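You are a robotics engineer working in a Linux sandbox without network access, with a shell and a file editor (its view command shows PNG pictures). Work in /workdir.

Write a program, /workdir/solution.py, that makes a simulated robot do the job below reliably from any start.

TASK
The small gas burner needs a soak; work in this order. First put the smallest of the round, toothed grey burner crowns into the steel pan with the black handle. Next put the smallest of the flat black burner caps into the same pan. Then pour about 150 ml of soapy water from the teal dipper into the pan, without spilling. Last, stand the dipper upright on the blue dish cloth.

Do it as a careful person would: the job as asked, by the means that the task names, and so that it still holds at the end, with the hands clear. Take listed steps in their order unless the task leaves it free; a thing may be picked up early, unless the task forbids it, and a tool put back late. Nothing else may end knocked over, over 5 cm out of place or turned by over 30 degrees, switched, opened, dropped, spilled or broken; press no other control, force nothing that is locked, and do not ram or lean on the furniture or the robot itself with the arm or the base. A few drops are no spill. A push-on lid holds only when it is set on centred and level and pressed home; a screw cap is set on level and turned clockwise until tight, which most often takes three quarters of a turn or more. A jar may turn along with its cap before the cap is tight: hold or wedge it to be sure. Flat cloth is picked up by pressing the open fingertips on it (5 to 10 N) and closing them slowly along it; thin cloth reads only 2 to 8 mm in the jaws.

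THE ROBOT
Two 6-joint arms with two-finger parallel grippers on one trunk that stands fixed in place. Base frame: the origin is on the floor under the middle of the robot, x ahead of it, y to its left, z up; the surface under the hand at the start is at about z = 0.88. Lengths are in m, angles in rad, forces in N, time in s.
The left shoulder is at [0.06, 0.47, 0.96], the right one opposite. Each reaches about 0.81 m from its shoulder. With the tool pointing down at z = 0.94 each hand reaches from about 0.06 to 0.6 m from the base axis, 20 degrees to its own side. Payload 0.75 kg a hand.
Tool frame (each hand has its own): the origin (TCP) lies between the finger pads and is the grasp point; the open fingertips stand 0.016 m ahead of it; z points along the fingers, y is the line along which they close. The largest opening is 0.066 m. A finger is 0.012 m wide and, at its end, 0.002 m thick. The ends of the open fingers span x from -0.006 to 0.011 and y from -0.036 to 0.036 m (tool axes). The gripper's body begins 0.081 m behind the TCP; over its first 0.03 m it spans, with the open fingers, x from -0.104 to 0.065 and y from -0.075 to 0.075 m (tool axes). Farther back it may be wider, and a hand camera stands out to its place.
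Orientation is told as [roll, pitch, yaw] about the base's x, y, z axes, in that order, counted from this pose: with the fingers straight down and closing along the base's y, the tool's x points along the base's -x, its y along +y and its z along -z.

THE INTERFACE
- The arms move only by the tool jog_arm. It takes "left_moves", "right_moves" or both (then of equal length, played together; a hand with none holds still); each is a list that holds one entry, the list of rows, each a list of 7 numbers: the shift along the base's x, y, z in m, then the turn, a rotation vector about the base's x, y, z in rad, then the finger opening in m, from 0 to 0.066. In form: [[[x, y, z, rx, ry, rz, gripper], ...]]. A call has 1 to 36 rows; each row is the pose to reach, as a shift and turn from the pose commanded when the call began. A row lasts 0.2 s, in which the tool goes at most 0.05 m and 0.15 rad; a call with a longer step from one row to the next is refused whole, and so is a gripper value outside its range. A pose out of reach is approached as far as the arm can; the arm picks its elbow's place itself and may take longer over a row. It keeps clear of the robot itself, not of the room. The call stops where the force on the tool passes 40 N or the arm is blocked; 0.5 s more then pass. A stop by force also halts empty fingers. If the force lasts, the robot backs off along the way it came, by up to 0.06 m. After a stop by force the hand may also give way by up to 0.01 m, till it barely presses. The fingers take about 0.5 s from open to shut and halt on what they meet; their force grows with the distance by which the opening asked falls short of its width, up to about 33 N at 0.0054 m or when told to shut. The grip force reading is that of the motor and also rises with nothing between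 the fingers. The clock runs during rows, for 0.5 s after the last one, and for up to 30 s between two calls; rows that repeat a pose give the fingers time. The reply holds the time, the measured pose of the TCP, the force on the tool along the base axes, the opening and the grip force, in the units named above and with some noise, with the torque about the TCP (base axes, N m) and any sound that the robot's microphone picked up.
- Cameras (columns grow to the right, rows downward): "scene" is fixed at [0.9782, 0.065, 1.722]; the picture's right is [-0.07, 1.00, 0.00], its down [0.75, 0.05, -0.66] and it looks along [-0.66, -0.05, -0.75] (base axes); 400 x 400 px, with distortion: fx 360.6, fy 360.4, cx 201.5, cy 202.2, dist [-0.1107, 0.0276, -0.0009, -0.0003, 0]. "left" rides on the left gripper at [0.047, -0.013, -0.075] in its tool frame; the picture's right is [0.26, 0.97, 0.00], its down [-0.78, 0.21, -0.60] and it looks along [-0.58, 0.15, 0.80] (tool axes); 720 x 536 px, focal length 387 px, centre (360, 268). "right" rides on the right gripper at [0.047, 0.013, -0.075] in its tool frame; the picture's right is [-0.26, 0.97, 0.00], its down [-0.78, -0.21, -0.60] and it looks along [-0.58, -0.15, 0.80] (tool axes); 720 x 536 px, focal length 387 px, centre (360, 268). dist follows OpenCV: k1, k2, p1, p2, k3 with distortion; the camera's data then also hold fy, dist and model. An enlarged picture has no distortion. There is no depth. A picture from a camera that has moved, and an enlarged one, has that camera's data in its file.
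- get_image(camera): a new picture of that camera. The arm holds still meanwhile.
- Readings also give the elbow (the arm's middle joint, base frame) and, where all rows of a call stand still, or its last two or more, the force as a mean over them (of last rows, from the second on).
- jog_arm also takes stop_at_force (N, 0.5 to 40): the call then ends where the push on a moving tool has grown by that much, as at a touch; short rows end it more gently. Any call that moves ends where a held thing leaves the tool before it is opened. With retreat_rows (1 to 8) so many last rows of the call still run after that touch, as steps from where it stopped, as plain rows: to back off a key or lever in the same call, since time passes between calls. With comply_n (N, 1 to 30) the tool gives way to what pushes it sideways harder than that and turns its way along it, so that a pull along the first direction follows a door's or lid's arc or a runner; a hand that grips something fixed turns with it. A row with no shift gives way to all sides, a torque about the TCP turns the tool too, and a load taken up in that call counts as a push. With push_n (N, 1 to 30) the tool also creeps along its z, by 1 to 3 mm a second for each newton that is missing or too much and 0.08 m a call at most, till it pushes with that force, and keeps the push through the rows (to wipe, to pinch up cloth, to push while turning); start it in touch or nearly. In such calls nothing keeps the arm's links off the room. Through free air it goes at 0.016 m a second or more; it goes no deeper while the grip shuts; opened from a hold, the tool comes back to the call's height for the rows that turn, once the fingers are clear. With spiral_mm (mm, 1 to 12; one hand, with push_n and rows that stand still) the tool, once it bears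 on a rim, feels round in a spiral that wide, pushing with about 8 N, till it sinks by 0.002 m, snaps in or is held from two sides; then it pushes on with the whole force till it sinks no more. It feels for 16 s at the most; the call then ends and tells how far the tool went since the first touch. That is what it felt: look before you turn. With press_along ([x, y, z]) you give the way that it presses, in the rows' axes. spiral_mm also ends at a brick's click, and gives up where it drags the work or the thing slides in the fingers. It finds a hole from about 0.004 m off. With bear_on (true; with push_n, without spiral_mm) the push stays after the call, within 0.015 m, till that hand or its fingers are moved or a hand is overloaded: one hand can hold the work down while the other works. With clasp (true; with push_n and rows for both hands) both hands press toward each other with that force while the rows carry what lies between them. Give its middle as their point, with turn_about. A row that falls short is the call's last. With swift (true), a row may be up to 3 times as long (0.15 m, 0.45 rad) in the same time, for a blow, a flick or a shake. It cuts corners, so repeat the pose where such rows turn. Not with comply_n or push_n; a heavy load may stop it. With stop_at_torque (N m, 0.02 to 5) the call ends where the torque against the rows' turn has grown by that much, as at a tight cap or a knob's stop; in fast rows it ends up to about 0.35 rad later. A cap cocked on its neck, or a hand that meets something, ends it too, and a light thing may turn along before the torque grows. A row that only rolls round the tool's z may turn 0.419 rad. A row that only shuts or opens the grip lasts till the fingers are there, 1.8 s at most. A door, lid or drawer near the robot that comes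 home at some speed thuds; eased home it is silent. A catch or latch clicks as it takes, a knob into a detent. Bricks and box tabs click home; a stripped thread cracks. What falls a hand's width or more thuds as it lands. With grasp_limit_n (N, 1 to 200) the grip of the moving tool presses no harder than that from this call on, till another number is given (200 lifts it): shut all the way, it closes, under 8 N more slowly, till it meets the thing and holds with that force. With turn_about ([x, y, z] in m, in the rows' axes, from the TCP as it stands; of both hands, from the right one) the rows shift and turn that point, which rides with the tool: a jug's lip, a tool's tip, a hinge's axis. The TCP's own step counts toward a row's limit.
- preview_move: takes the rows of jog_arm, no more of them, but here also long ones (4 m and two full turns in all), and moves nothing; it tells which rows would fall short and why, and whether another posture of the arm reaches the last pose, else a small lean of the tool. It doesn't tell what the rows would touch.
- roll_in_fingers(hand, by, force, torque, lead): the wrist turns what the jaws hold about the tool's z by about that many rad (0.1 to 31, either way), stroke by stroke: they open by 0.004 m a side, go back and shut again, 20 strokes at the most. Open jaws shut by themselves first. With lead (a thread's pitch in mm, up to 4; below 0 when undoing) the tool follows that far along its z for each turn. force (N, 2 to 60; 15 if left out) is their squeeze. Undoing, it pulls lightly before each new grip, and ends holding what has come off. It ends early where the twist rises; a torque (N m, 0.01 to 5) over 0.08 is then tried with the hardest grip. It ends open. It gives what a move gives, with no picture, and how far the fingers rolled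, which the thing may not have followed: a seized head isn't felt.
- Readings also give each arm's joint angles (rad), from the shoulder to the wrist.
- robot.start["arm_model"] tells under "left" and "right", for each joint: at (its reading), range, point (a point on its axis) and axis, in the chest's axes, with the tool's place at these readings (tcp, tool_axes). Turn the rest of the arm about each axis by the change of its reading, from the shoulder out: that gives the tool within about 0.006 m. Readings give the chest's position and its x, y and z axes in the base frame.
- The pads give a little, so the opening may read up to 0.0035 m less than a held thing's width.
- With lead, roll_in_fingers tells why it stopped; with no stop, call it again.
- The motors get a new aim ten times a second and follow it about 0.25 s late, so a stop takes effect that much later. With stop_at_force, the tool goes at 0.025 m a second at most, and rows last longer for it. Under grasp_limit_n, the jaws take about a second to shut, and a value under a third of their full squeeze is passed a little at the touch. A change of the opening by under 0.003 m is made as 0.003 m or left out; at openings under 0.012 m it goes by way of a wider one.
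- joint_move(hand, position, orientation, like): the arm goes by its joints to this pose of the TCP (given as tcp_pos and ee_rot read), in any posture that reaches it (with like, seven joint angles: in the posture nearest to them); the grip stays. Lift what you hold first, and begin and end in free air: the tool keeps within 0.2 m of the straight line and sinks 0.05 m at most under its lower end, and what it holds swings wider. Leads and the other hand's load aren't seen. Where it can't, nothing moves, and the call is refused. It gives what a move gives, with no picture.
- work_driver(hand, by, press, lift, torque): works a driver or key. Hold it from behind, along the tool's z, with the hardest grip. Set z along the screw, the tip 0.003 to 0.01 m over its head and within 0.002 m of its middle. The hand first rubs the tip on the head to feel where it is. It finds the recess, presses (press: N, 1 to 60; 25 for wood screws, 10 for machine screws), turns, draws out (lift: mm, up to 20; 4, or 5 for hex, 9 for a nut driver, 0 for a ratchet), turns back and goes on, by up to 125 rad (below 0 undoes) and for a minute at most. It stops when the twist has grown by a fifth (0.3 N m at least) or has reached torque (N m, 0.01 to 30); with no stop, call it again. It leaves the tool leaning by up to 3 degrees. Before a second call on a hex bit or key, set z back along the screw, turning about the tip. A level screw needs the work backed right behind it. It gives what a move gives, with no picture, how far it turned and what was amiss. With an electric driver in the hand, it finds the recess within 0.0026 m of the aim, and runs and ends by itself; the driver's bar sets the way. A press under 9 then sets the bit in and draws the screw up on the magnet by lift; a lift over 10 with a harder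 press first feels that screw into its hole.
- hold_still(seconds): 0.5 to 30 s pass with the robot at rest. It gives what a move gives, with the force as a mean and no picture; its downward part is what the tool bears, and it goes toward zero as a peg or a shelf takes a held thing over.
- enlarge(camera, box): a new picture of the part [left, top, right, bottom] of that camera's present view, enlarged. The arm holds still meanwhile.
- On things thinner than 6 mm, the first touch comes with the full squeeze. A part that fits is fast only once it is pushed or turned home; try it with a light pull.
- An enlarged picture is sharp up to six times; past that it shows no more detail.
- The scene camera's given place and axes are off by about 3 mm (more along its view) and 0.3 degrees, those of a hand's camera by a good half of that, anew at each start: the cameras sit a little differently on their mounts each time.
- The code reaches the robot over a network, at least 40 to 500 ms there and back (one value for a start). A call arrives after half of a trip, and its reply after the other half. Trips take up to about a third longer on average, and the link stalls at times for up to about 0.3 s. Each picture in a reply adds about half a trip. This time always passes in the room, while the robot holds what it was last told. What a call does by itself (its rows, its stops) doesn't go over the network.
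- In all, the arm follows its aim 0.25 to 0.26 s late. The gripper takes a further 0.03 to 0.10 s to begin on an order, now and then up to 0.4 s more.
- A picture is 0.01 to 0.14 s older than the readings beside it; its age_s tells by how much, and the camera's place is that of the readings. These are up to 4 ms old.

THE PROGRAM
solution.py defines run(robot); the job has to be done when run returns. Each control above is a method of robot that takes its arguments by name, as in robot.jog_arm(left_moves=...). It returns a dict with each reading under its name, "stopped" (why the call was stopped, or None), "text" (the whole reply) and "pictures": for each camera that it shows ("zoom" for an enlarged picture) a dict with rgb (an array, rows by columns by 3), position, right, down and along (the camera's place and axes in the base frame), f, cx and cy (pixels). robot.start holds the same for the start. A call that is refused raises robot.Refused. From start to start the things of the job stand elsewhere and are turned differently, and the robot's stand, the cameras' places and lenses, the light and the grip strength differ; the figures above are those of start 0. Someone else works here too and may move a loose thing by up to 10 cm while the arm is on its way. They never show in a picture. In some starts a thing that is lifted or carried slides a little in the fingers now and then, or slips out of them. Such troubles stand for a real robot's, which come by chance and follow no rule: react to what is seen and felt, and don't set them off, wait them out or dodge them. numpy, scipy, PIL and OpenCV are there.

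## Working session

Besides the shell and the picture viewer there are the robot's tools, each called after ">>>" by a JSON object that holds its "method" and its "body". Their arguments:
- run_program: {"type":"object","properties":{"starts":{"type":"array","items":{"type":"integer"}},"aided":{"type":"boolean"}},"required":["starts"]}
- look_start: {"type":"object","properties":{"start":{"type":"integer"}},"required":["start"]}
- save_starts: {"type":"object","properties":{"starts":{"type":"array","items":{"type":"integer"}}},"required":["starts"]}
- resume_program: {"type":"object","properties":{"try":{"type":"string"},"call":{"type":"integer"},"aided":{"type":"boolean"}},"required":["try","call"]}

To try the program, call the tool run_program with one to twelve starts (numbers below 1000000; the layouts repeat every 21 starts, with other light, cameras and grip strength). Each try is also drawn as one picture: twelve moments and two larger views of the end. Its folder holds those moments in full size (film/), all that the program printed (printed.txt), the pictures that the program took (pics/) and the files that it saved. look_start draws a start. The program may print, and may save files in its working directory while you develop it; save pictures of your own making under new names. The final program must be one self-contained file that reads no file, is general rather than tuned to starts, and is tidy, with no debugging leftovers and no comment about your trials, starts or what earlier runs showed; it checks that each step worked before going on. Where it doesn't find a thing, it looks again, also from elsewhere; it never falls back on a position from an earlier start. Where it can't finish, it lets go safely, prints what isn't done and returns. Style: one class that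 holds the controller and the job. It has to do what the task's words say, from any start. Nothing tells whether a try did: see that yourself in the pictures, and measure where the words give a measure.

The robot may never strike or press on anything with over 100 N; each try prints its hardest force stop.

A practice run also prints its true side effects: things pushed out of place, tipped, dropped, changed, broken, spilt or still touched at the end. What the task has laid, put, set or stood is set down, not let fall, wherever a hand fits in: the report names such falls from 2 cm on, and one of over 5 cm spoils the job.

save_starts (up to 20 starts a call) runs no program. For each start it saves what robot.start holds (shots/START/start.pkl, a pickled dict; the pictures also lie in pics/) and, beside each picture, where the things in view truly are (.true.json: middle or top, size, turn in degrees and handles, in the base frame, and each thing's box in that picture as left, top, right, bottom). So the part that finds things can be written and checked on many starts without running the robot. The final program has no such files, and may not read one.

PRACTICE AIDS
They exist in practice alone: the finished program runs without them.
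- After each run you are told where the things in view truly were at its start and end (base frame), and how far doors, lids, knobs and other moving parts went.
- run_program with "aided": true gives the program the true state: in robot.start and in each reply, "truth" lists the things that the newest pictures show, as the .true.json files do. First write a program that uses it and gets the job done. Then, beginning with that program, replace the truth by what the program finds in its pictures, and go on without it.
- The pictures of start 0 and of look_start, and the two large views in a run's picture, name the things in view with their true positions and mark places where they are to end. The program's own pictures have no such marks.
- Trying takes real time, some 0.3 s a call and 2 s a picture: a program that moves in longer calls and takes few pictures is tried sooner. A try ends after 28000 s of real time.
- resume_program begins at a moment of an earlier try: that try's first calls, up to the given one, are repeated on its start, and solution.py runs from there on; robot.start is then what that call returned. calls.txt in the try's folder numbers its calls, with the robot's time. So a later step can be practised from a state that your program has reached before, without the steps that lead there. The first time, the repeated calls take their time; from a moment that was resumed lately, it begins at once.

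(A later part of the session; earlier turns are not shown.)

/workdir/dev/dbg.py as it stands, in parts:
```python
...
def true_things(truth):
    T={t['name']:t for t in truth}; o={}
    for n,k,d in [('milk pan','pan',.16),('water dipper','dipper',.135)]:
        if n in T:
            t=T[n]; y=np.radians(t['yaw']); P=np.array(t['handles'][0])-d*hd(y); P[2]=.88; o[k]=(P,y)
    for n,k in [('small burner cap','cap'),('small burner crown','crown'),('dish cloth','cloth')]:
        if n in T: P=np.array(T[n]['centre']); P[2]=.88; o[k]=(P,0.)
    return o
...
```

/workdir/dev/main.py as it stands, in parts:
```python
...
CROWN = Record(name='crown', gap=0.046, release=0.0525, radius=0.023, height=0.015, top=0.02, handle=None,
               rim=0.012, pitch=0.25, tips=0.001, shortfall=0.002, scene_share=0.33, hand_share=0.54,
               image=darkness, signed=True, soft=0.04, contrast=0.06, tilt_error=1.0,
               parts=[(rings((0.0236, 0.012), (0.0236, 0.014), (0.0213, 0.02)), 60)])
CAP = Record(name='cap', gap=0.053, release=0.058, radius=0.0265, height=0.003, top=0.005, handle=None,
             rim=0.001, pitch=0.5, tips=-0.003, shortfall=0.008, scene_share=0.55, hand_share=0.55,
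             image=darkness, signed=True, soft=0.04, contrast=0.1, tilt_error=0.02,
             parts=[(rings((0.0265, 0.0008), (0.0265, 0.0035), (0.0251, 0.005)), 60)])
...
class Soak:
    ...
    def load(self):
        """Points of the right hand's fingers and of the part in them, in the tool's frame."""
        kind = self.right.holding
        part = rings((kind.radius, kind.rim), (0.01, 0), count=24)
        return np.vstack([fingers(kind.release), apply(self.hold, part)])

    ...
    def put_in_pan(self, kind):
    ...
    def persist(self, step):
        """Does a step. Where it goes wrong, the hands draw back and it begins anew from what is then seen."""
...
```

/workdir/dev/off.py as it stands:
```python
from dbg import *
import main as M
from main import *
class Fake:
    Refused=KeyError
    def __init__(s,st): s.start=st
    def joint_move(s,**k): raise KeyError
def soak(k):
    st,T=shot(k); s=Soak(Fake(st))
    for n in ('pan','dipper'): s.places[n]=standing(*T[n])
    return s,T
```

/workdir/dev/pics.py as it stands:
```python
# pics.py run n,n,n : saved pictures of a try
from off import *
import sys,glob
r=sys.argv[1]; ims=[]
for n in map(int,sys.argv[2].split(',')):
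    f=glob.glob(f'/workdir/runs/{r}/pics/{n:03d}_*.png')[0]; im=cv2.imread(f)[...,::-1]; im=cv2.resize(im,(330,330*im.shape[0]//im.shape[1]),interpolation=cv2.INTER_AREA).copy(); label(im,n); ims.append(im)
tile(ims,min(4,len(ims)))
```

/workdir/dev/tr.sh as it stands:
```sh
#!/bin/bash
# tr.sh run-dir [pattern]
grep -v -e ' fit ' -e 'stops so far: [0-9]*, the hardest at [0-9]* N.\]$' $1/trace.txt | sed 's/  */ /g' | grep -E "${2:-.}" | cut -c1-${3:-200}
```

View /workdir/runs/059_start254/film.png

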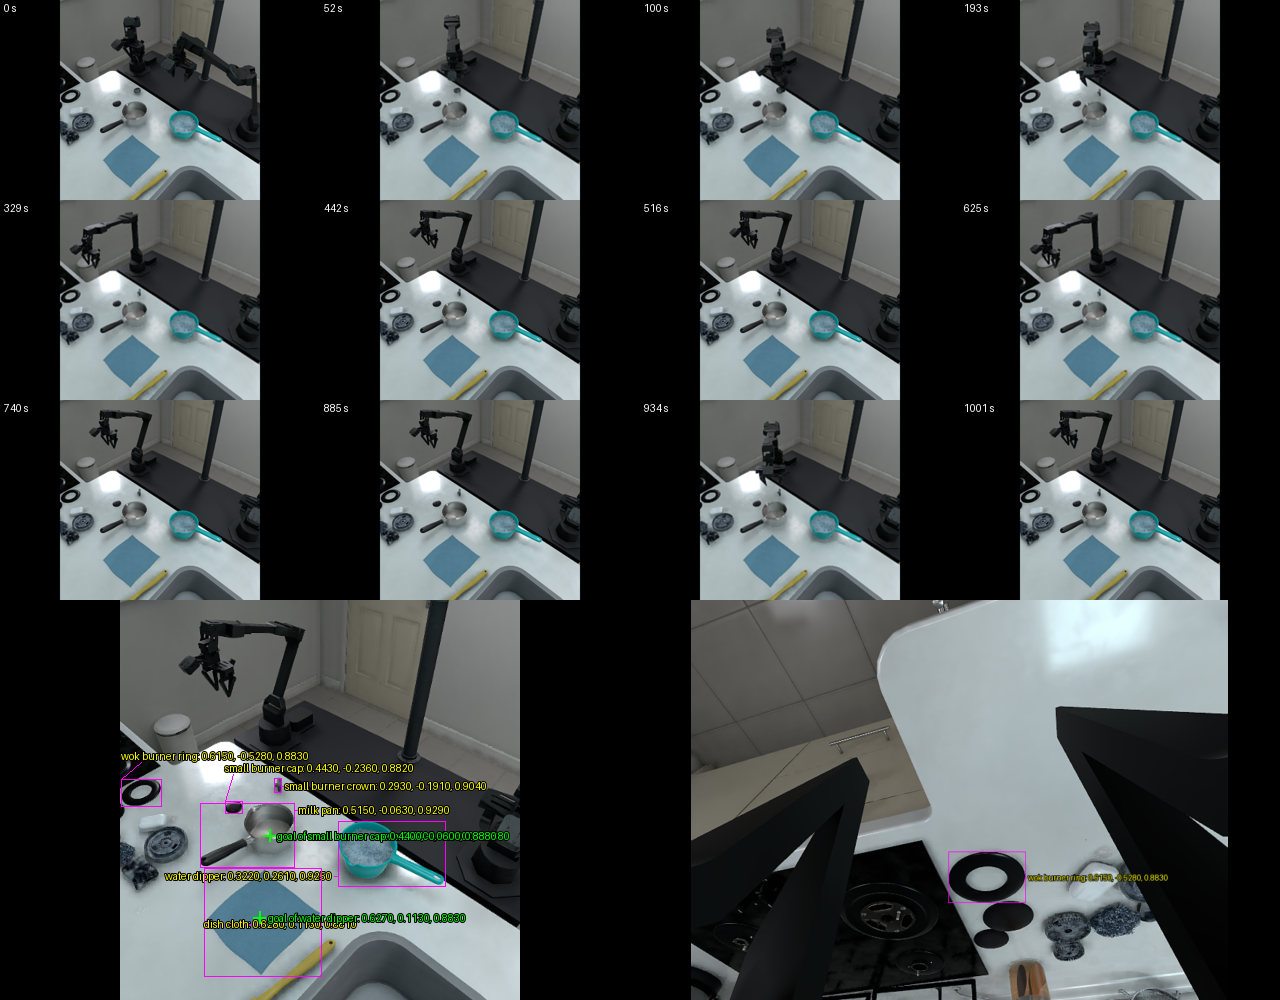

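View /workdir/runs/059_start251/film.png

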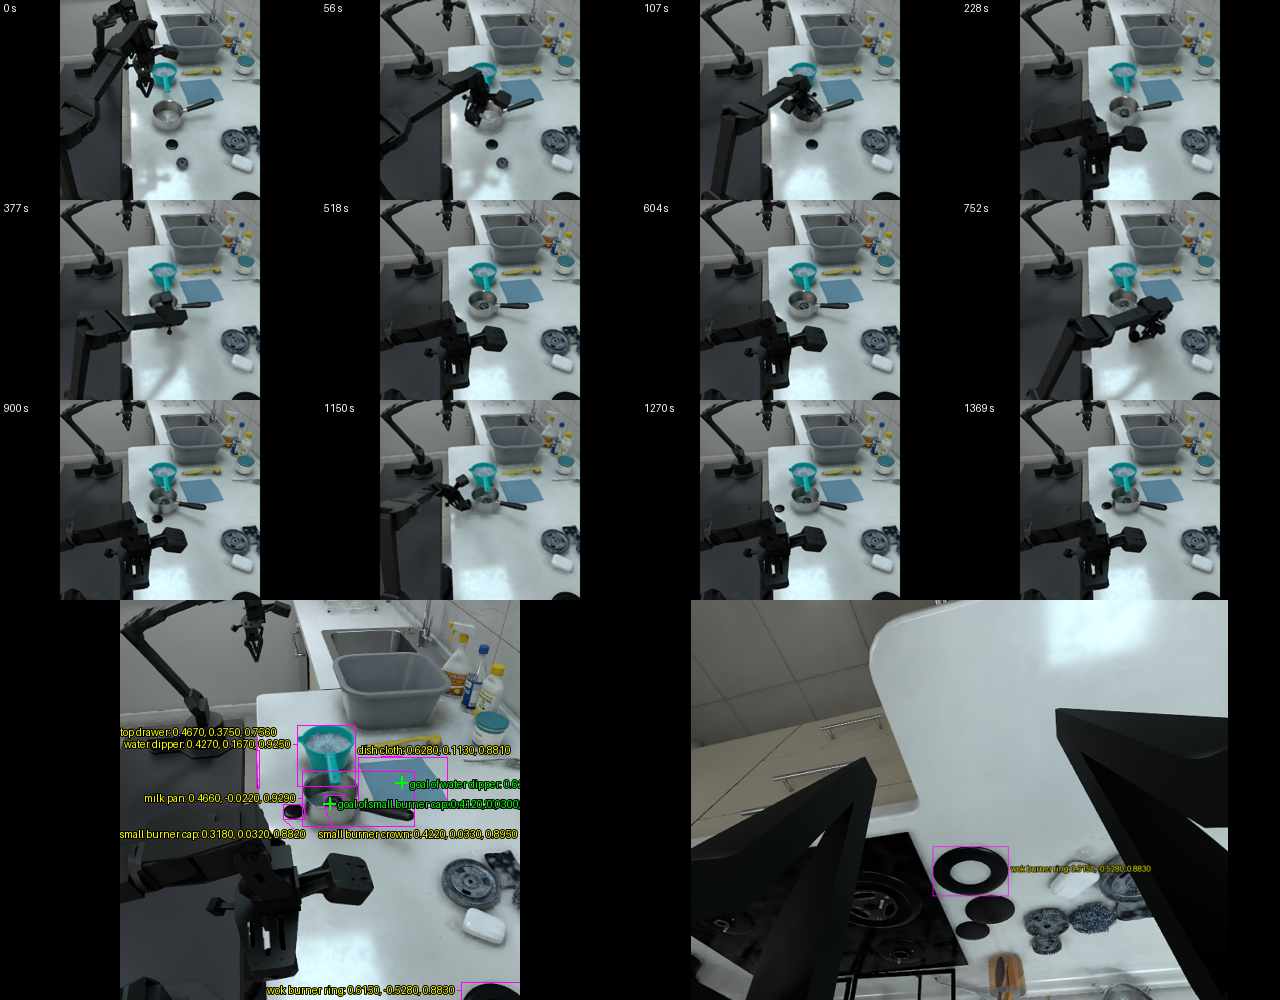

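```bash
cd /workdir/dev; ls ../runs/059_start254/pics/*.png | xargs -n1 basename | head -75 | tr '\n' ' '; echo; ls ../runs/059_start251/pics/*.png | xargs -n1 basename | head -175 | tr '\n' ' '; ls ../runs/059_start251
```

```text
000_left.png 000_right.png 000_scene.png 006_scene.png 007_zoom.png 008_zoom.png 009_zoom.png 010_zoom.png 011_scene.png 012_zoom.png 013_scene.png 014_zoom.png 015_scene.png 016_zoom.png 017_zoom.png 018_scene.png 020_right.png 023_right.png 028_right.png 031_right.png 033_zoom.png 034_zoom.png 037_right.png 040_right.png 043_right.png 046_right.png 060_right.png 061_right.png 064_right.png 065_right.png 070_right.png 071_right.png 073_zoom.png 076_scene.png 077_zoom.png 078_zoom.png 079_zoom.png 081_right.png 085_right.png 088_right.png 091_right.png 103_zoom.png 104_zoom.png 105_scene.png 106_zoom.png 107_zoom.png 108_zoom.png 109_zoom.png 110_zoom.png 111_zoom.png 112_zoom.png 113_zoom.png 114_scene.png 115_zoom.png 116_zoom.png 117_zoom.png 118_zoom.png 119_zoom.png 120_zoom.png 121_zoom.png 122_zoom.png 124_right.png 126_right.png 129_right.png 131_right.png 134_right.png 136_right.png 138_right.png 141_right.png 143_right.png 148_right.png 149_right.png 151_right.png 152_right.png 156_right.png 
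000_left.png 000_right.png 000_scene.png 006_scene.png 007_zoom.png 008_zoom.png 009_zoom.png 010_zoom.png 011_scene.png 012_zoom.png 013_scene.png 014_zoom.png 015_zoom.png 016_zoom.png 017_zoom.png 018_zoom.png 019_zoom.png 020_zoom.png 021_zoom.png 022_scene.png 023_zoom.png 024_zoom.png 025_zoom.png 026_zoom.png 027_zoom.png 028_zoom.png 029_zoom.png 030_zoom.png 033_right.png 036_scene.png 037_zoom.png 038_zoom.png 039_scene.png 041_right.png 044_right.png 049_right.png 052_right.png 054_zoom.png 055_zoom.png 058_right.png 062_right.png 064_right.png 067_right.png 077_zoom.png 093_right.png 095_right.png 097_zoom.png 098_zoom.png 100_right.png 104_right.png 106_right.png 108_right.png 120_zoom.png 135_zoom.png 144_zoom.png 145_zoom.png 146_scene.png 147_zoom.png 148_zoom.png 149_zoom.png 150_zoom.png 151_zoom.png 152_zoom.png 153_scene.png 154_zoom.png 155_zoom.png 156_zoom.png 157_zoom.png 158_zoom.png 159_zoom.png 160_zoom.png 161_zoom.png 163_right.png 165_right.png 170_right.png 172_right.png 175_right.png 184_zoom.png 201_zoom.png 202_zoom.png 203_scene.png 204_zoom.png 205_zoom.png 206_zoom.png 207_zoom.png 208_zoom.png 209_zoom.png 210_zoom.png 211_zoom.png 212_scene.png 213_zoom.png 214_zoom.png 215_zoom.png 216_zoom.png 217_zoom.png 218_zoom.png 219_zoom.png 220_zoom.png 222_right.png 224_right.png 228_right.png 231_right.png 234_right.png 242_zoom.png 255_zoom.png 264_zoom.png 265_zoom.png 266_scene.png 267_zoom.png 268_zoom.png 269_zoom.png 270_zoom.png 271_zoom.png 272_zoom.png 273_zoom.png 274_scene.png 275_zoom.png 276_zoom.png 277_zoom.png 278_zoom.png 279_zoom.png 280_zoom.png 281_zoom.png 282_zoom.png 284_right.png 286_right.png 289_right.png 294_right.png 296_right.png 306_zoom.png 321_zoom.png 330_zoom.png 331_zoom.png 332_scene.png 333_zoom.png 334_zoom.png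 335_zoom.png 336_zoom.png 337_zoom.png 338_zoom.png 339_zoom.png 340_scene.png 341_zoom.png 342_zoom.png 343_zoom.png 344_zoom.png 345_zoom.png 346_zoom.png 347_zoom.png 348_zoom.png 350_right.png 352_right.png 355_right.png 358_right.png 360_right.png 373_right.png 374_right.png 377_right.png 378_right.png 381_right.png 382_right.png 384_zoom.png 386_scene.png 387_zoom.png 388_zoom.png 389_zoom.png 390_zoom.png 391_zoom.png 392_zoom.png 393_zoom.png 394_zoom.png 395_scene.png 396_zoom.png 397_zoom.png 398_zoom.png calls.txt
film
film.png
pics
printed.txt
solution.pyxargs: basename: terminated by signal 13
xargs: basename: terminated by signal 13
```

```bash
cd /workdir/dev; cat > exp12.py <<'E'

def experiment(s):
    global TRIES
    TRIES=5
    for step in (s.survey,lambda:s.put_in_pan(CROWN),lambda:s.put_in_pan(CAP)): s.persist(step)
E
cat main.py harness.py exp12.py > ../solution.py
```

```text
(no output)
```

>>> {"method": "run_program", "body": {"starts": [251,254], "aided": true}}

```text
start 251: the program ran to its end; ended at 549 s after 315 calls; force stops 0; side effects: milk pan was pushed out of place; cap small is still touched; picture: runs/060_start251/film.png
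truly, at the start (base frame, m): small burner crown middle [0.426, -0.32, 0.89], turned 122.0 degrees; milk pan middle [0.482, -0.081, 0.929], turned 3.0 degrees; small burner cap middle [0.403, -0.22, 0.882], turned -134.0 degrees; water dipper middle [0.427, 0.167, 0.925], turned -93.0 degrees; dish cloth middle [0.628, 0.113, 0.881], its own corners [[0.521, 0.209, 0.881], [0.529, 0.013, 0.881], [0.728, 0.02, 0.881], [0.72, 0.217, 0.881]], 100% lying open
truly, at the end (base frame, m): small burner crown middle [0.409, -0.005, 0.895], turned -65.0 degrees; milk pan middle [0.464, -0.048, 0.929], turned -28.0 degrees; small burner cap middle [0.381, -0.136, 0.934], turned -26.0 degrees; water dipper middle [0.427, 0.167, 0.925], turned -93.0 degrees; dish cloth middle [0.628, 0.113, 0.881], its own corners [[0.521, 0.209, 0.881], [0.529, 0.013, 0.881], [0.728, 0.02, 0.881], [0.72, 0.217, 0.881]], 100% lying open; wok burner crown middle [0.672, -0.253, 0.891], turned -90.0 degrees; soap bar middle [0.659, -0.357, 0.893], turned -36.0 degrees; scouring sponge middle [0.774, -0.224, 0.89]; top drawer middle [0.467, 0.375, 0.756], slid to 0.0 (shut 0.0, open 0.475); steel wool scourer middle [0.786, -0.318, 0.896]
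truly, parts that move: top drawer slides from 0 (shut) to 475 (open) mm: 0 at the start, 0 to 0 on the way, 0 at the end
Trying again: the pan is not where it was.
Trying again: the cap is not where it was.
Trying again: the pan is not where it was.
Trying again: the pan is not where it was.
  self.check_place(PAN, 0.006)
    ~~~~~~~~~~~~~~~~^^^^^^^^^^^^
  File "solution.py", line 1477, in g
    try: r=f(s,*a,**k)
           ~^^^^^^^^^^
  File "solution.py", line 719, in check_place
    raise RuntimeError(f'the {kind.name} is not where it was')
RuntimeError: the pan is not where it was

start 254: the program ran to its end; ended at 207 s after 103 calls; force stops 0; side effects: none; picture: runs/060_start254/film.png
truly, at the start (base frame, m): small burner crown middle [0.28, -0.223, 0.89], turned -93.0 degrees; milk pan middle [0.515, -0.063, 0.929], turned 0.0 degrees; small burner cap middle [0.443, -0.236, 0.882], turned 179.0 degrees; water dipper middle [0.322, 0.261, 0.925], turned 97.0 degrees; dish cloth middle [0.628, 0.113, 0.881], its own corners [[0.521, 0.21, 0.881], [0.529, 0.013, 0.881], [0.728, 0.02, 0.881], [0.72, 0.217, 0.881]], 100% lying open
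truly, at the end (base frame, m): small burner crown middle [0.443, -0.06, 0.897], turned 111.0 degrees; milk pan middle [0.515, -0.063, 0.929], turned 0.0 degrees; small burner cap middle [0.458, -0.03, 0.896], turned 92.0 degrees; water dipper middle [0.322, 0.261, 0.925], turned 97.0 degrees; dish cloth middle [0.628, 0.113, 0.881], its own corners [[0.521, 0.21, 0.881], [0.529, 0.013, 0.881], [0.728, 0.02, 0.881], [0.72, 0.217, 0.881]], 100% lying open; wok burner crown middle [0.672, -0.253, 0.891], turned -90.0 degrees; soap bar middle [0.659, -0.357, 0.893], turned -36.0 degrees; top drawer middle [0.467, 0.375, 0.756], slid to 0.0 (shut 0.0, open 0.475); scouring sponge middle [0.774, -0.224, 0.89]
truly, parts that move: top drawer slides from 0 (shut) to 475 (open) mm: 0 at the start, 0 to 0 on the way, 0 at the end
```

```bash
cd /workdir/dev; ./tr.sh ../runs/060_start251 'look_for\(pan|sight\(right, pan|grip|take_deeper|plan_propping|check_place|follow|put_back|move\(right|>>' 210 | sed -n 14,110p; python - <<'E'
from dbg import *
L=pickle.load(open('/workdir/runs/060_start251/log.pkl','rb'))
last=None
for n,(c,k,o) in enumerate(L):
    T=true_things(o.get('truth',[]))
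    if 'pan' in T:
        p=np.r_[T['pan'][0][:2],np.degrees(T['pan'][1])]
        if last is None or np.abs(p-last)[:2].max()>.0015: print(n,c,p); last=p
E
```

```text
 [64-64 t99 c0.2] look_for(pan, [ 0.4075 -0.0769 0.88 ], 0.12) -> False err [ 0.3 4.5 -0. ] yaw -2.0
 [64-64 t99 c0.2] check_place(pan, 0.006) -> None 
 [65-65 t104] follow at [ 0.4083 -0.0778 0.9273] miss [ 1.2 -0.4 1.6] q3 1.27 gap 0.0462
 [66-66 t106] follow at [ 0.4095 -0.0785 0.9256] miss [ 2.4 -1.1 4.8] q3 1.27 gap 0.0462
 [67-67 t107] follow at [ 0.4068 -0.077 0.9176] miss [-0.3 0.3 -3.2] q3 1.27 gap 0.0462
 [68-68 t109] follow at [ 0.4059 -0.0779 0.9176] miss [-1.2 -0.5 -3.2] q3 1.28 gap 0.0462
 [66-68 t109 c0.0] move(right, <[ 0.4071 -0.0774 0.9207] y34 l8.6>, 0.5, 0.002) -> None miss [-1.2 -0.5 -3.2] [-0.2 0.4 -0.1] F [16.2, 15.8, 1.2] m 0.10
 [69-69 t111] follow at [ 0.4072 -0.0775 0.9077] miss [ 0.1 -0.2 2. ] q3 1.30 gap 0.0462
 [69-69 t111 c0.0] move(right, <[ 0.4071 -0.0774 0.9057] y34 l8.6>, 0.3, 0.003) -> None miss [ 0.1 -0.2 2. ] [ 0. -0.1 -0.1] F [3.8, 1.3, 7.2] m 0.10
 [70-70 t113 c0.0] grip(right, 0.0525) -> None gap 0.052 F [-7.7, -9.5, 0.7] z 0.9040
 [71-71 t117 c0.0] move(right, <[ 0.3872 -0.0998 1.0057] y34 l8.6>, 0.4) -> None miss [-0.1 1.1 -0.3] [-0. 0.3 0.3] F [3.0, 3.0, -6.5] m 0.09
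 [72-72 t119 c0.0] grip(right, 0.066) -> None gap 0.066 F [0.2, 0.8, -6.5] z 1.0076
 [75-75 t132 c0.3] sight(right, pan) -> True err [10.6 -7.7 1.1] yaw 0.8 dq [ 0.3 0.6 -0.4 -8.4 1.1 0.1] T [-0.7 9.2 0.4] m [-0.6 -0.2 -0.1]
 [77-77 t134 c0.0] grip(right, 0.066) -> None gap 0.066 F [6.0, 7.1, -0.6] z 1.0711
 [78-78 t134 c0.1] look_for(pan, [ 0.4036 -0.0775 0.8811], 0.02) -> True err [ 0. 5.6 -0. ] yaw -0.5
 [83-83 t146 c0.0] move(right, <[ 0.4169 -0.229 1.0018] y165 l28.6>, 0.5, 0.003) -> None miss [ 0.1 -0.4 0.3] [-0.1 -0.1 -0.1] F [12.2, 4.7, -0.8] m 0.24
 [85-85 t149 c0.0] move(right, <[ 0.4161 -0.2304 0.9515] y165 l28.6>, 0.5, 0.003) -> None miss [0.7 0.7 1.6] [ 0.1 -0.2 0.4] F [2.9, 2.4, 5.9] m 0.38
 [87-87 t152 c0.0] move(right, <[ 0.4162 -0.2303 0.9118] y165 l28.6>, 0.5, 0.003) -> None miss [-0.1 0.2 0.9] [-0.1 -0.1 0.2] F [1.5, 1.1, 5.6] m 0.49
 [89-90 t155 c0.0] move(right, <[ 0.416 -0.2305 0.9078] y165 l28.6>, 0.3, 0.0012) -> None miss [ 0.2 -0.2 -0.5] [ 0.2 0. -0.1] F [-14.3, -6.7, -0.6] m 0.50
 [91-91 t157 c0.0] move(right, <[ 0.416 -0.2305 0.8918] y165 l28.6>, 0.3) -> None miss [ 1.1 -0.1 3.8] [ 0.4 -0.4 0.1] F [-3.2, -3.0, 7.3] m 0.54
 [92-92 t159 c0.0] grip(right, 0) -> None gap 0.0524 F [-6.8, -4.4, 6.1] z 0.8951
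 [93-93 t161] follow at [ 0.4176 -0.2316 0.9139] miss [ 0.9 -1.7 -6.1] q3 1.34 gap 0.0524
 [93-93 t161 c0.0] move(right, <[ 0.4167 -0.2299 0.9201] y165 l28.6>, 0.6, None) -> None miss [ 0.9 -1.7 -6.1] [-0.9 0.3 -0.3] F [4.7, 2.4, -8.2] m 0.48
 [94-93 t161 c0.0] plan_propping() -> [..] 
 [94-95 t173] follow at [ 0.4081 -0.1922 0.9326] miss [ 0.7 -0.7 2.8] q3 1.88 gap 0.0524
 [96-96 t173 c0.2] look_for(pan, [ 0.393 -0.0642 0.88 ], 0.12) -> True err [0.4 5.5 0. ] yaw -0.1
 [96-96 t173 c0.2] check_place(pan, 0.006) -> None 
 [97-97 t176] follow at [ 0.4042 -0.1599 0.9198] miss [ 0.4 -0.1 2. ] q3 1.86 gap 0.0524
 [98-98 t177] follow at [ 0.4029 -0.1588 0.9177] miss [-1. 1. -0.1] q3 1.85 gap 0.0524
 [97-98 t177 c0.0] move(right, <[ 0.4038 -0.1597 0.9178] y-84 l41.4>, 0.4, 0.002) -> None miss [-1. 1. -0.1] [-0.2 0.2 0.2] F [-9.9, -5.0, 1.8] m 0.84
 [99-99 t179] follow at [ 0.4042 -0.153 0.9186] miss [ 1.3 -1.2 3.8] q3 1.85 gap 0.0524
 [100-100 t180] follow at [ 0.4042 -0.1504 0.9174] miss [1.2 1.4 2.6] q3 1.84 gap 0.0524
 [101-101 t182] follow at [ 0.4037 -0.1498 0.9173] miss [0.7 2. 2.5] q3 1.84 gap 0.0524
 [99-101 t182 c0.0] move(right, <[ 0.4029 -0.1518 0.9148] y-84 l41.4>, 0.3, 0.0015) -> None miss [0.7 2. 2.5] [ 0.7 -0.2 0. ] F [1.2, 1.3, 11.7] m 0.83
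 [102-102 t184 c0.0] grip(right, 0.058) -> None gap 0.0585 F [1.3, 0.7, 5.6] z 0.9086
 [103-103 t185 c0.0] move(right, <[ 0.4027 -0.1441 0.9093] y-84 l41.4>, 0.3, 0.002) -> None miss [ 0.8 -0.4 0.1] [-0.2 -0. -0.4] F [-11.0, -6.8, 1.7] m 0.82
 [104-104 t187 c0.0] grip(right, 0) -> None gap 0.0524 F [-10.0, -6.1, 0.8] z 0.9094
 [105-105 t189] follow at [ 0.4053 -0.1484 0.9252] miss [ 0.7 0.6 -0.7] q3 1.82 gap 0.0524
 [105-105 t189 c0.0] move(right, <[ 0.4046 -0.149 0.9259] y-84 l41.0>, 0.5) -> None miss [ 0.7 0.6 -0.7] [-0.2 -0.1 -0.1] F [-1.0, 0.8, -9.6] m 0.85
 [106-106 t191] follow at [ 0.4064 -0.1932 0.9359] miss [-1. -1.7 -1.8] q3 1.87 gap 0.0524
 [106-106 t191 c0.0] move(right, <[ 0.4074 -0.1915 0.9378] y-84 l41.4>, 0.6) -> None miss [-1. -1.7 -1.8] [0.1 0. 0.5] F [14.7, 6.3, -4.5] m 0.90
 [94-106 t191 c0.4] take_deeper() -> None 
 [107-108 t203] follow at [ 0.4065 -0.1933 0.9257] miss [ 0.2 -0.1 -1.3] q3 1.89 gap 0.0524
 [109-109 t203 c0.2] look_for(pan, [ 0.393 -0.0642 0.88 ], 0.12) -> True err [ 0.3 4.8 -0. ] yaw -11.5
 [109-109 t203] check_place(pan, 0.006) !! the pan is not where it was
 [110-110 t211] follow at [ 0.4109 -0.229 0.9205] miss [-2.6 2. -1. ] q3 1.35 gap 0.0524
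 [111-111 t214] follow at [ 0.4145 -0.2317 0.8991] miss [ 1. -0.8 0.6] q3 1.37 gap 0.0524
 [111-111 t214 c0.0] move(right, <[ 0.4135 -0.231 0.8985] y165 l28.9>, 0.3) -> None miss [ 1. -0.8 0.6] [-0.3 0. -0.2] F [2.2, 2.1, 4.7] m 0.52
 [112-112 t216 c0.0] grip(right, 0.066) -> None gap 0.066 F [-1.2, 0.3, 4.2] z 0.8986
 [110-112 t216 c0.1] put_back() -> None 
 [113-113 t219 c0.0] move(right, <[ 0.4613 -0.2442 0.9863] y165 l28.8>, 0.5) -> None miss [ 0. -0.4 0.2] [-0.1 0.4 -0.1] F [-21.8, -6.5, -5.0] m 0.15
 [115-115 t226 c0.0] grip(right, 0.066) -> None gap 0.066 F [8.4, -0.1, 6.4] z 1.1299
 [116-116 t226 c0.1] look_for(pan, [ 0.3922 -0.0452 0.88 ], 0.02) -> True err [ 0.3 4.9 -0. ] yaw -7.6
 [138-138 t246 c0.0] move(right, <[ 0.4199 -0.2302 1.0018] y165 l28.6>, 0.5, 0.003) -> None miss [ 0.6 -0.5 -2.8] [-0.3 0.3 -0.3] F [-15.4, -6.3, -4.3] m 0.23
 [140-140 t249 c0.0] move(right, <[ 0.4204 -0.2318 0.9518] y165 l28.6>, 0.5, 0.003) -> None miss [-0.3 0.8 -0.1] [0.2 0. 0.4] F [3.1, 1.5, 4.9] m 0.38
 [142-142 t252 c0.0] move(right, <[ 0.4203 -0.2319 0.9119] y165 l28.6>, 0.5, 0.003) -> None miss [0.5 0.9 1.1] [-0.2 0. -0.1] F [0.5, 0.6, 4.7] m 0.48
 [144-144 t256 c0.0] move(right, <[ 0.467 -0.2431 1.0005] y165 l28.6>, 0.5) -> None miss [ 0.7 -0.7 -0.3] [-0.2 0.1 -0.3] F [-23.8, -8.3, -7.2] m 0.09
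 [146-146 t263 c0.0] grip(right, 0.066) -> None gap 0.066 F [8.5, 0.8, 6.9] z 1.1288
 [147-147 t263 c0.1] look_for(pan, [ 0.3922 -0.0451 0.88 ], 0.02) -> True err [ 0.3 5. -0. ] yaw -7.4
 [173-173 t289 c0.0] move(right, <[ 0.3986 -0.1664 1.0017] y105 l28.6>, 0.5, 0.003) -> None miss [-0.5 0.6 0.7] [-0.2 -0.1 0.1] F [-12.1, -7.4, -4.8] m 0.86
 [175-175 t292 c0.0] move(right, <[ 0.3994 -0.1677 0.9524] y105 l28.6>, 0.5, 0.003) -> None miss [-0.1 -0.3 1.6] [ 0.1 -0.2 0.3] F [1.2, 1.2, 6.7] m 0.88
 [177-177 t295 c0.0] move(right, <[ 0.399 -0.1677 0.9126] y105 l28.6>, 0.5, 0.003) -> None miss [ 1.9 -1.4 -0.5] [-0. 0.1 -0.4] F [1.5, 1.2, 4.9] m 0.83
 [179-179 t297 c0.0] move(right, <[ 0.3996 -0.1683 0.9084] y105 l28.6>, 0.3, 0.0012) -> None miss [ 0. -0.2 -0.1] [ 0. -0.1 -0.3] F [1.3, -0.6, 6.0] m 0.82
 [180-180 t300 c0.0] move(right, <[ 0.3996 -0.1683 0.8924] y105 l28.6>, 0.3) -> None miss [0.6 0.1 3.2] [0.2 0. 0.2] F [-0.3, -2.8, 12.7] m 0.80
 [181-181 t301 c0.0] grip(right, 0) -> None gap 0.0524 F [4.1, -0.1, 13.4] z 0.8952
 [182-182 t304] follow at [ 0.3985 -0.1937 0.9138] miss [-2.8 1.5 -6.4] q3 1.79 gap 0.0524
 [182-182 t304 c0.0] move(right, <[ 0.4013 -0.1953 0.9202] y105 l29.2>, 0.6, None) -> None miss [-2.8 1.5 -6.4] [-0.8 0.3 0.5] F [13.2, 8.1, -4.4] m 0.86
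 [183-182 t304 c0.0] plan_propping() -> [..] 
 [183-184 t316] follow at [ 0.3839 -0.1729 0.9306] miss [-0.3 -0. 0.4] q3 2.02 gap 0.0524
 [185-185 t316 c0.2] look_for(pan, [ 0.3923 -0.045 0.88 ], 0.12) -> True err [ 0.3 5.2 -0. ] yaw -6.9
 [185-185 t316 c0.2] check_place(pan, 0.006) -> None 
 [186-186 t319] follow at [ 0.3855 -0.1412 0.9204] miss [-0.7 -0.3 2.1] q3 1.97 gap 0.0524
 [187-187 t321] follow at [ 0.3862 -0.1401 0.9196] miss [-0. 0.8 1.3] q3 1.97 gap 0.0524
 [186-187 t321 c0.0] move(right, <[ 0.3862 -0.1409 0.9183] y-94 l40.7>, 0.4, 0.002) -> None miss [-0. 0.8 1.3] [ 0.1 -0.1 0.1] F [-10.7, -6.9, 0.7] m 0.93
 [188-188 t322] follow at [ 0.3882 -0.1329 0.9172] miss [1.5 0. 1.9] q3 1.95 gap 0.0524
 [189-189 t324] follow at [ 0.3886 -0.1325 0.9169] miss [1.9 0.5 1.7] q3 1.95 gap 0.0524
 [190-190 t325] follow at [ 0.3879 -0.1318 0.9169] miss [1.3 1.1 1.7] q3 1.95 gap 0.0524
 [188-190 t325 c0.0] move(right, <[ 0.3867 -0.133 0.9153] y-94 l40.7>, 0.3, 0.0015) -> None miss [1.3 1.1 1.7] [ 0.4 -0.2 -0.3] F [6.1, 3.0, 9.1] m 0.91
 [191-191 t327 c0.0] grip(right, 0.058) -> None gap 0.0585 F [1.2, 0.5, 4.6] z 0.9097
 [192-193 t330 c0.0] move(right, <[ 0.387 -0.1253 0.9093] y-94 l40.7>, 0.3, 0.002) -> None miss [ 0.6 -0.7 -1.2] [-0.1 -0.1 -0.2] F [13.1, 8.0, -3.8] m 0.88
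 [194-194 t332 c0.0] grip(right, 0) -> None gap 0.0507 F [12.6, 6.9, 0.2] z 0.9088
 [195-195 t334] follow at [ 0.3865 -0.1314 0.925 ] miss [-1.1 -0.6 -0.3] q3 1.94 gap 0.0507
 [195-195 t334 c0.0] move(right, <[ 0.3876 -0.1309 0.9253] y-93 l40.9>, 0.5) -> None miss [-1.1 -0.6 -0.3] [-0.2 0.5 -0.2] F [0.7, 2.0, -8.4] m 0.92
 [196-196 t336] follow at [ 0.3835 -0.1736 0.9384] miss [-0.7 -0.7 0.1] q3 2.01 gap 0.0507
 [196-196 t336 c0.0] move(right, <[ 0.3841 -0.1729 0.9383] y-94 l40.7>, 0.6) -> None miss [-0.7 -0.7 0.1] [-0.1 -0. 0.3] F [11.6, 7.8, -4.5] m 1.01
 [183-196 t336 c0.4] take_deeper() -> None 
 [197-197 t339] follow at [ 0.3816 -0.1663 0.935 ] miss [0.6 0.6 1.4] q3 1.97 gap 0.0507
 [198-198 t339 c0.3] look_for(pan, [ 0.3923 -0.045 0.88 ], 0.12) -> True err [0.7 5.8 0. ] yaw -7.4
 [198-198 t339] check_place(pan, 0.006) !! the pan is not where it was
 [199-200 t354] follow at [ 0.3975 -0.1649 0.9187] miss [-0.7 -0.5 -2.8] q3 1.73 gap 0.0507
 [201-201 t356] follow at [ 0.398 -0.1641 0.8977] miss [-0.2 0.4 -0.7] q3 1.76 gap 0.0507
 [201-201 t356 c0.0] move(right, <[ 0.3982 -0.1644 0.8984] y105 l29.0>, 0.3) -> None miss [-0.2 0.4 -0.7] [ 0.2 -0.1 0.2] F [2.9, 0.6, 5.2] m 0.80
 [202-202 t358 c0.0] grip(right, 0.066) -> None gap 0.0656 F [2.3, -0.3, 4.2] z 0.8974
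 [199-202 t358 c0.1] put_back() -> None 
 [203-203 t362 c0.0] move(right, <[ 0.411 -0.2111 0.9848] y106 l29.1>, 0.5) -> None miss [-1.1 -0.1 -0.2] [-0.1 0.1 -0.2] F [1.9, 2.6, -7.1] m 0.87
 [205-205 t370 c0.0] grip(right, 0.066) -> None gap 0.0656 F [8.7, 0.9, 4.9] z 1.1314
 [206-206 t370 c0.1] look_for(pan, [ 0.3952 -0.0308 0.88 ], 0.02) -> True err [ 0.6 6.3 -0. ] yaw -15.7
0 start [ 0.4072 -0.0814  3.    ]
67 jog_arm [ 0.3992 -0.0784  3.    ]
69 jog_arm [ 0.3961 -0.0746  2.    ]
70 jog_arm [ 0.393  -0.0698  1.    ]
97 jog_arm [ 0.3922 -0.0616 -3.    ]
98 jog_arm [ 0.3914 -0.0598 -4.    ]
99 jog_arm [ 0.3919 -0.0553 -6.    ]
100 jog_arm [ 0.3916 -0.0517 -8.    ]
101 jog_arm [ 0.392 -0.05  -9.   ]
186 jog_arm [  0.3929  -0.0445 -11.    ]
188 jog_arm [  0.3948  -0.0383 -14.    ]
189 jog_arm [  0.3945  -0.0366 -15.    ]
246 jog_arm [  0.3958  -0.0306 -18.    ]
247 jog_arm [  0.3967  -0.0231 -22.    ]
304 jog_arm [  0.3968  -0.0189 -24.    ]
305 jog_arm [  0.3982  -0.0139 -26.    ]
306 jog_arm [  0.3997  -0.0099 -28.    ]
```

```bash
cd /workdir/dev; ./tr.sh ../runs/060_start251 'look_for.*True|sight|range_scene|find\(|confirm' 230 | head -50; grep ' fit pan' ../runs/060_start251/trace.txt | head -20 | cut -c1-150
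```

```text
 [6-6 t13 c0.1] look_for(dipper, [0.435 0.233 0.962], 0.075) -> True err [ 0.8 8.6 -0. ] yaw -93.3
 [3-6 t13 c0.2] find(dipper) -> None 
 [7-7 t13 c0.1] look_for(dipper, [0.4368 0.2404 0.88 ], 0.02) -> True err [ 0.8 8.7 -0. ] yaw -93.3
 [7-8 t13 c0.1] range_scene() -> None [-0.0001 -0.0004 0.0003]
 [9-9 t13 c0.1] look_for(dipper, [0.4368 0.2405 0.88 ], 0.02) -> True err [ 0.8 8.7 -0. ] yaw -93.3
 [9-9 t13 c0.1] find(dipper) -> None 
 [11-11 t13 c0.1] look_for(pan, [ 0.408 -0.076 0.951], 0.068) -> True err [ 0.3 5.1 -0. ] yaw 0.9
 [10-11 t13 c0.2] find(pan) -> None 
 [31-31 t27 c0.2] sight(right, cap, [ 0.4075 -0.0763 0.88 ], 0.15) -> True err [-19.5 4.3 -0.4] yaw -0.2 dq [ 0.1 -0.8 -0.6 -3.7 2. -0.1] T [-1.2 2.2 3.2] m [-0.1 0. -0.4]
 [12-31 t27 c1.3] find(cap) -> None 
 [35-35 t32 c0.1] look_for(crown, [ 0.425 -0.329 0.895], 0.023) -> True err [0.7 6.4 0. ] yaw -0.0
 [32-35 t32 c0.2] find(crown) -> None 
 [38-38 t38 c0.2] sight(right, cap) -> True err [-8.5 -8.7 1.1] yaw 0.2 dq [ 0.2 -0.6 -0. -6.4 2.1 -0.2] T [-2.2 3.2 1.4] m [-0.1 -0.1 -0.2]
 [40-40 t44 c0.2] sight(right, cap) -> True err [ -2. -15.8 0.9] yaw 0.3 dq [ 0.2 -0.4 0.1 -7.9 2. -0.1] T [-2.7 3.5 0.7] m [-0.3 0.4 -0.2]
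 [43-43 t55 c0.2] sight(right, cap) -> True err [ -0.8 -16.1 0.3] yaw -0.0 dq [ 0.2 -0.4 0.1 -8. 1.7 -0.1] T [-3. 3.5 0.4] m [-0.3 0.3 -0.1]
 [45-45 t62 c0.2] sight(right, pan) -> True err [ 3.9 -15.5 1.7] yaw 5.9 dq [ 0.3 0. -0. -8.2 1.5 -0. ] T [-3.6 3.4 0.8] m [-0.3 0.1 -0.2]
 [44-45 t62 c0.2] confirm(pan) -> None 
 [47-47 t64 c0.1] look_for(pan, [ 0.4111 -0.0968 0.8817], 0.02) -> True err [ 0.3 4.5 -0. ] yaw -2.0
 [47-47 t64 c0.1] find(pan) -> None 
 [48-48 t64 c0.1] look_for(crown, [ 0.4267 -0.3136 0.88 ], 0.02) -> True err [0.7 6.3 0. ] yaw 0.0
 [48-48 t64 c0.1] find(crown) -> None 
 [50-50 t69 c0.3] sight(right, crown) -> True err [ -4.8 -16.2 0.2] yaw -0.0 dq [ 0.3 0. -0. -8.2 1.5 -0. ] T [-3.6 3.4 0.7] m [-0.3 0.1 -0.1]
 [49-50 t69 c0.3] confirm(crown) -> None 
 [53-53 t74 c0.2] sight(right, crown) -> True err [ -1.7 -16.5 0.9] yaw -0.0 dq [ 0.3 0.3 -0.2 -8.3 1.1 0. ] T [-4.6 3.1 0.6] m [-0.5 -0.1 -0.1]
 [55-55 t77 c0.2] sight(right, crown) -> True err [ -1.2 -17. 0.5] yaw -0.0 dq [ 0.3 0.4 -0.2 -8.4 1. 0.1] T [-4.9 3.1 0.4] m [-0.6 -0.2 -0.1]
 [57-57 t80 c0.3] sight(right, crown) -> True err [ -1.8 -16.7 0.3] yaw 0.1 dq [ 0.3 0.5 -0.4 -8.4 1.1 0.1] T [-5. 3. 0.] m [-0.7 -0.1 -0.1]
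 [75-75 t132 c0.3] sight(right, pan) -> True err [10.6 -7.7 1.1] yaw 0.8 dq [ 0.3 0.6 -0.4 -8.4 1.1 0.1] T [-0.7 9.2 0.4] m [-0.6 -0.2 -0.1]
 [78-78 t134 c0.1] look_for(pan, [ 0.4036 -0.0775 0.8811], 0.02) -> True err [ 0. 5.6 -0. ] yaw -0.5
 [78-78 t134 c0.1] find(pan) -> None 
 [79-79 t134 c0.1] look_for(cap, [ 0.4022 -0.2361 0.8803], 0.02) -> True err [ 0.5 5.5 -0. ] yaw 0.1
 [79-79 t134 c0.1] find(cap) -> None 
 [81-81 t138 c0.3] sight(right, cap) -> True err [ 8.1 -7.5 -0.2] yaw 0.0 dq [ 0.3 0.6 -0.5 -8.4 1.1 0.1] T [-0.8 9.1 0.4] m [-0.7 -0.2 -0.1]
 [80-81 t138 c0.3] confirm(cap) -> None 
 [84-84 t146 c0.2] sight(right, cap) -> True err [ 7.3 -8.9 -0.5] yaw 0.1 dq [ 0.3 0.5 -0.4 -8.4 1.1 0. ] T [-0.1 9.5 0.3] m [-0.3 -0. -0.1]
 [86-86 t149 c0.2] sight(right, cap) -> True err [ 7.4 -8.8 -0.2] yaw -0.0 dq [ 0.3 0.5 -0.4 -8.4 1.1 0. ] T [0.1 9.7 0.1] m [-0.2 -0. -0.1]
 [88-88 t152 c0.2] sight(right, cap) -> True err [ 7.3 -8.9 -0.2] yaw -0.0 dq [ 0.3 0.4 -0.4 -8.4 1.2 0.1] T [ 0.2 10. -0. ] m [-0.2 0. -0. ]
 [96-96 t173 c0.2] look_for(pan, [ 0.393 -0.0642 0.88 ], 0.12) -> True err [0.4 5.5 0. ] yaw -0.1
 [109-109 t203 c0.2] look_for(pan, [ 0.393 -0.0642 0.88 ], 0.12) -> True err [ 0.3 4.8 -0. ] yaw -11.5
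 [116-116 t226 c0.1] look_for(pan, [ 0.3922 -0.0452 0.88 ], 0.02) -> True err [ 0.3 4.9 -0. ] yaw -7.6
 [116-116 t226 c0.1] find(pan) -> None 
 [134-134 t236 c0.2] sight(right, cap, [ 0.4114 -0.2289 0.88 ], 0.15) -> True err [ 8.4 -6.1 -0.4] yaw 0.1 dq [ 0.2 0.5 -0.5 -8.4 1.3 -0. ] T [ 0.5 9.7 -0.5] m [-0.3 0.4 -0.3]
 [117-134 t236 c1.2] find(cap) -> None 
 [136-136 t238 c0.2] sight(right, cap) -> True err [ 8.2 -6.7 -0.2] yaw 0.0 dq [ 0.2 0.5 -0.5 -8.3 1.3 -0.1] T [ 0.7 9.5 -0.8] m [-0.4 0.6 -0.5]
 [135-136 t238 c0.2] confirm(cap) -> None 
 [139-139 t246 c0.2] sight(right, cap) -> True err [ 8.7 -8.3 -0.2] yaw 0.0 dq [ 0.2 0.5 -0.5 -8.3 1.4 -0.1] T [ 0.8 9.6 -0.8] m [-0.2 0.5 -0.3]
 [141-141 t249 c0.2] sight(right, cap) -> True err [ 8.6 -8.4 -0.1] yaw -0.0 dq [ 0.2 0.5 -0.5 -8.4 1.3 -0.1] T [ 0.7 9.9 -0.7] m [-0.1 0.4 -0.2]
 [143-143 t252 c0.2] sight(right, cap) -> True err [10.1 -7.8 0.9] yaw -0.1 dq [ 0.2 0.5 -0.6 -8.4 1.3 0. ] T [ 0.3 9.8 -0.7] m [-0.1 0.4 -0.3]
 [147-147 t263 c0.1] look_for(pan, [ 0.3922 -0.0451 0.88 ], 0.02) -> True err [ 0.3 5. -0. ] yaw -7.4
 [147-147 t263 c0.1] find(pan) -> None 
 [168-168 t274 c0.3] sight(right, cap, [ 0.3971 -0.1628 0.88 ], 0.15) -> True err [10.4 -5.5 -0.6] yaw -0.1 dq [ 0.2 0.5 -0.6 -8.5 1.4 0.1] T [ 0.3 10. -0.9] m [-0. 0.6 -0.3]
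    . fit pan pic 11 <[ 0.4075 -0.0763  0.88  ] y1 l0.0> share 0.82
    . fit pan pic 11 <[ 0.3857 -0.141   0.88  ] y25 l0.0> share 0.18
    . fit pan pic 11 <[ 0.3949 -0.113   0.88  ] y15 l0.0> share 0.12
     . fit pan pic 45 <[ 0.41   -0.0973  0.8849] y6 l2.1> share 0.72
     . fit pan pic 45 <[ 0.5223 -0.0184  0.8832] y-164 l0.3> share 0.12
     . fit pan pic 45 <[ 0.4139 -0.0806  0.8742] y-3 l0.1> share 0.14
     . fit pan pic 47 <[ 0.4075 -0.0769  0.88  ] y-2 l0.0> share 0.80
     . fit pan pic 47 <[ 0.3993 -0.1179  0.88  ] y15 l0.0> share 0.09
     . fit pan pic 47 <[ 0.4118 -0.0821  0.88  ] y7 l0.0> share 0.27
     . fit pan pic 64 <[ 0.4393 -0.0119  0.88  ] y-149 l0.0> share 0.23
     . fit pan pic 64 <[0.3059 0.0434 0.88  ] y-114 l0.0> share 0.14
     . fit pan pic 64 <[ 0.3224 -0.1924  0.88  ] y147 l0.0> share 0.19
     . fit pan pic 64 <[ 0.3907 -0.1713  0.88  ] y87 l0.0> share 0.23
     . fit pan pic 64 <[ 0.4101 -0.0812  0.88  ] y-2 l0.0> share 0.07
     . fit pan pic 75 <[ 0.3988 -0.0835  0.8827] y1 l2.7> share 0.76
     . fit pan pic 75 <[ 0.388  -0.1297  0.8851] y16 l0.3> share 0.22
     . fit pan pic 75 <[ 0.3987 -0.0836  0.8828] y1 l2.6> share 0.72
     . fit pan pic 78 <[ 0.393  -0.0642  0.88  ] y-1 l0.0> share 0.71
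     . fit pan pic 78 <[ 0.3976 -0.07    0.88  ] y5 l0.0> share 0.40
     . fit pan pic 96 <[ 0.3934 -0.0643  0.88  ] y-0 l0.0> share 0.63
```

```bash
cd /workdir/dev; python pics.py 059_start254 46,60,73,77,78,79,81,85,88,91,103,124; sed -n 40,100p ../runs/059_start254/calls.txt | tr '\n' ';'; cat ../runs/059_start254/printed.txt | head -5
```

```text
40 61.7 s jog_arm;41 63.5 s jog_arm;42 65.8 s jog_arm;43 69.4 s jog_arm;44 74.4 s jog_arm;45 75.2 s joint_move;46 77.2 s jog_arm;47 82.9 s jog_arm;48 83.0 s get_image;49 83.3 s get_image;50 88.8 s jog_arm;51 88.8 s get_image;52 89.2 s get_image;53 94.6 s jog_arm;54 100.0 s jog_arm;55 100.1 s get_image;56 100.3 s get_image;57 102.1 s jog_arm;58 102.1 s enlarge;59 108.8 s jog_arm;60 108.9 s get_image;61 109.1 s enlarge;62 109.2 s enlarge;63 109.4 s enlarge;64 113.9 s jog_arm;65 114.0 s get_image;66 117.6 s jog_arm;67 119.0 s jog_arm;68 119.0 s get_image;69 121.8 s jog_arm;70 123.2 s jog_arm;71 123.2 s get_image;72 125.3 s jog_arm;73 125.4 s get_image;74 127.2 s jog_arm;75 128.5 s jog_arm;76 130.7 s jog_arm;77 132.1 s jog_arm;78 134.3 s jog_arm;79 136.2 s jog_arm;80 139.8 s jog_arm;81 145.2 s jog_arm;82 146.8 s jog_arm;83 146.8 s enlarge;84 147.0 s enlarge;85 147.2 s get_image;86 147.3 s enlarge;87 147.5 s enlarge;88 147.6 s enlarge;89 147.8 s enlarge;90 147.9 s enlarge;91 148.1 s enlarge;92 148.3 s enlarge;93 148.5 s enlarge;94 148.6 s get_image;95 148.8 s enlarge;96 149.0 s enlarge;97 149.2 s enlarge;98 149.4 s enlarge;99 149.5 s enlarge;100 149.7 s enlarge;Trying again: the crown slipped out of the hand.
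Trying again: the fingers missed the crown.
Trying again: the crown is nowhere to be seen.
Trying again: the crown is nowhere to be seen.
Trying again: the crown is nowhere to be seen.
```

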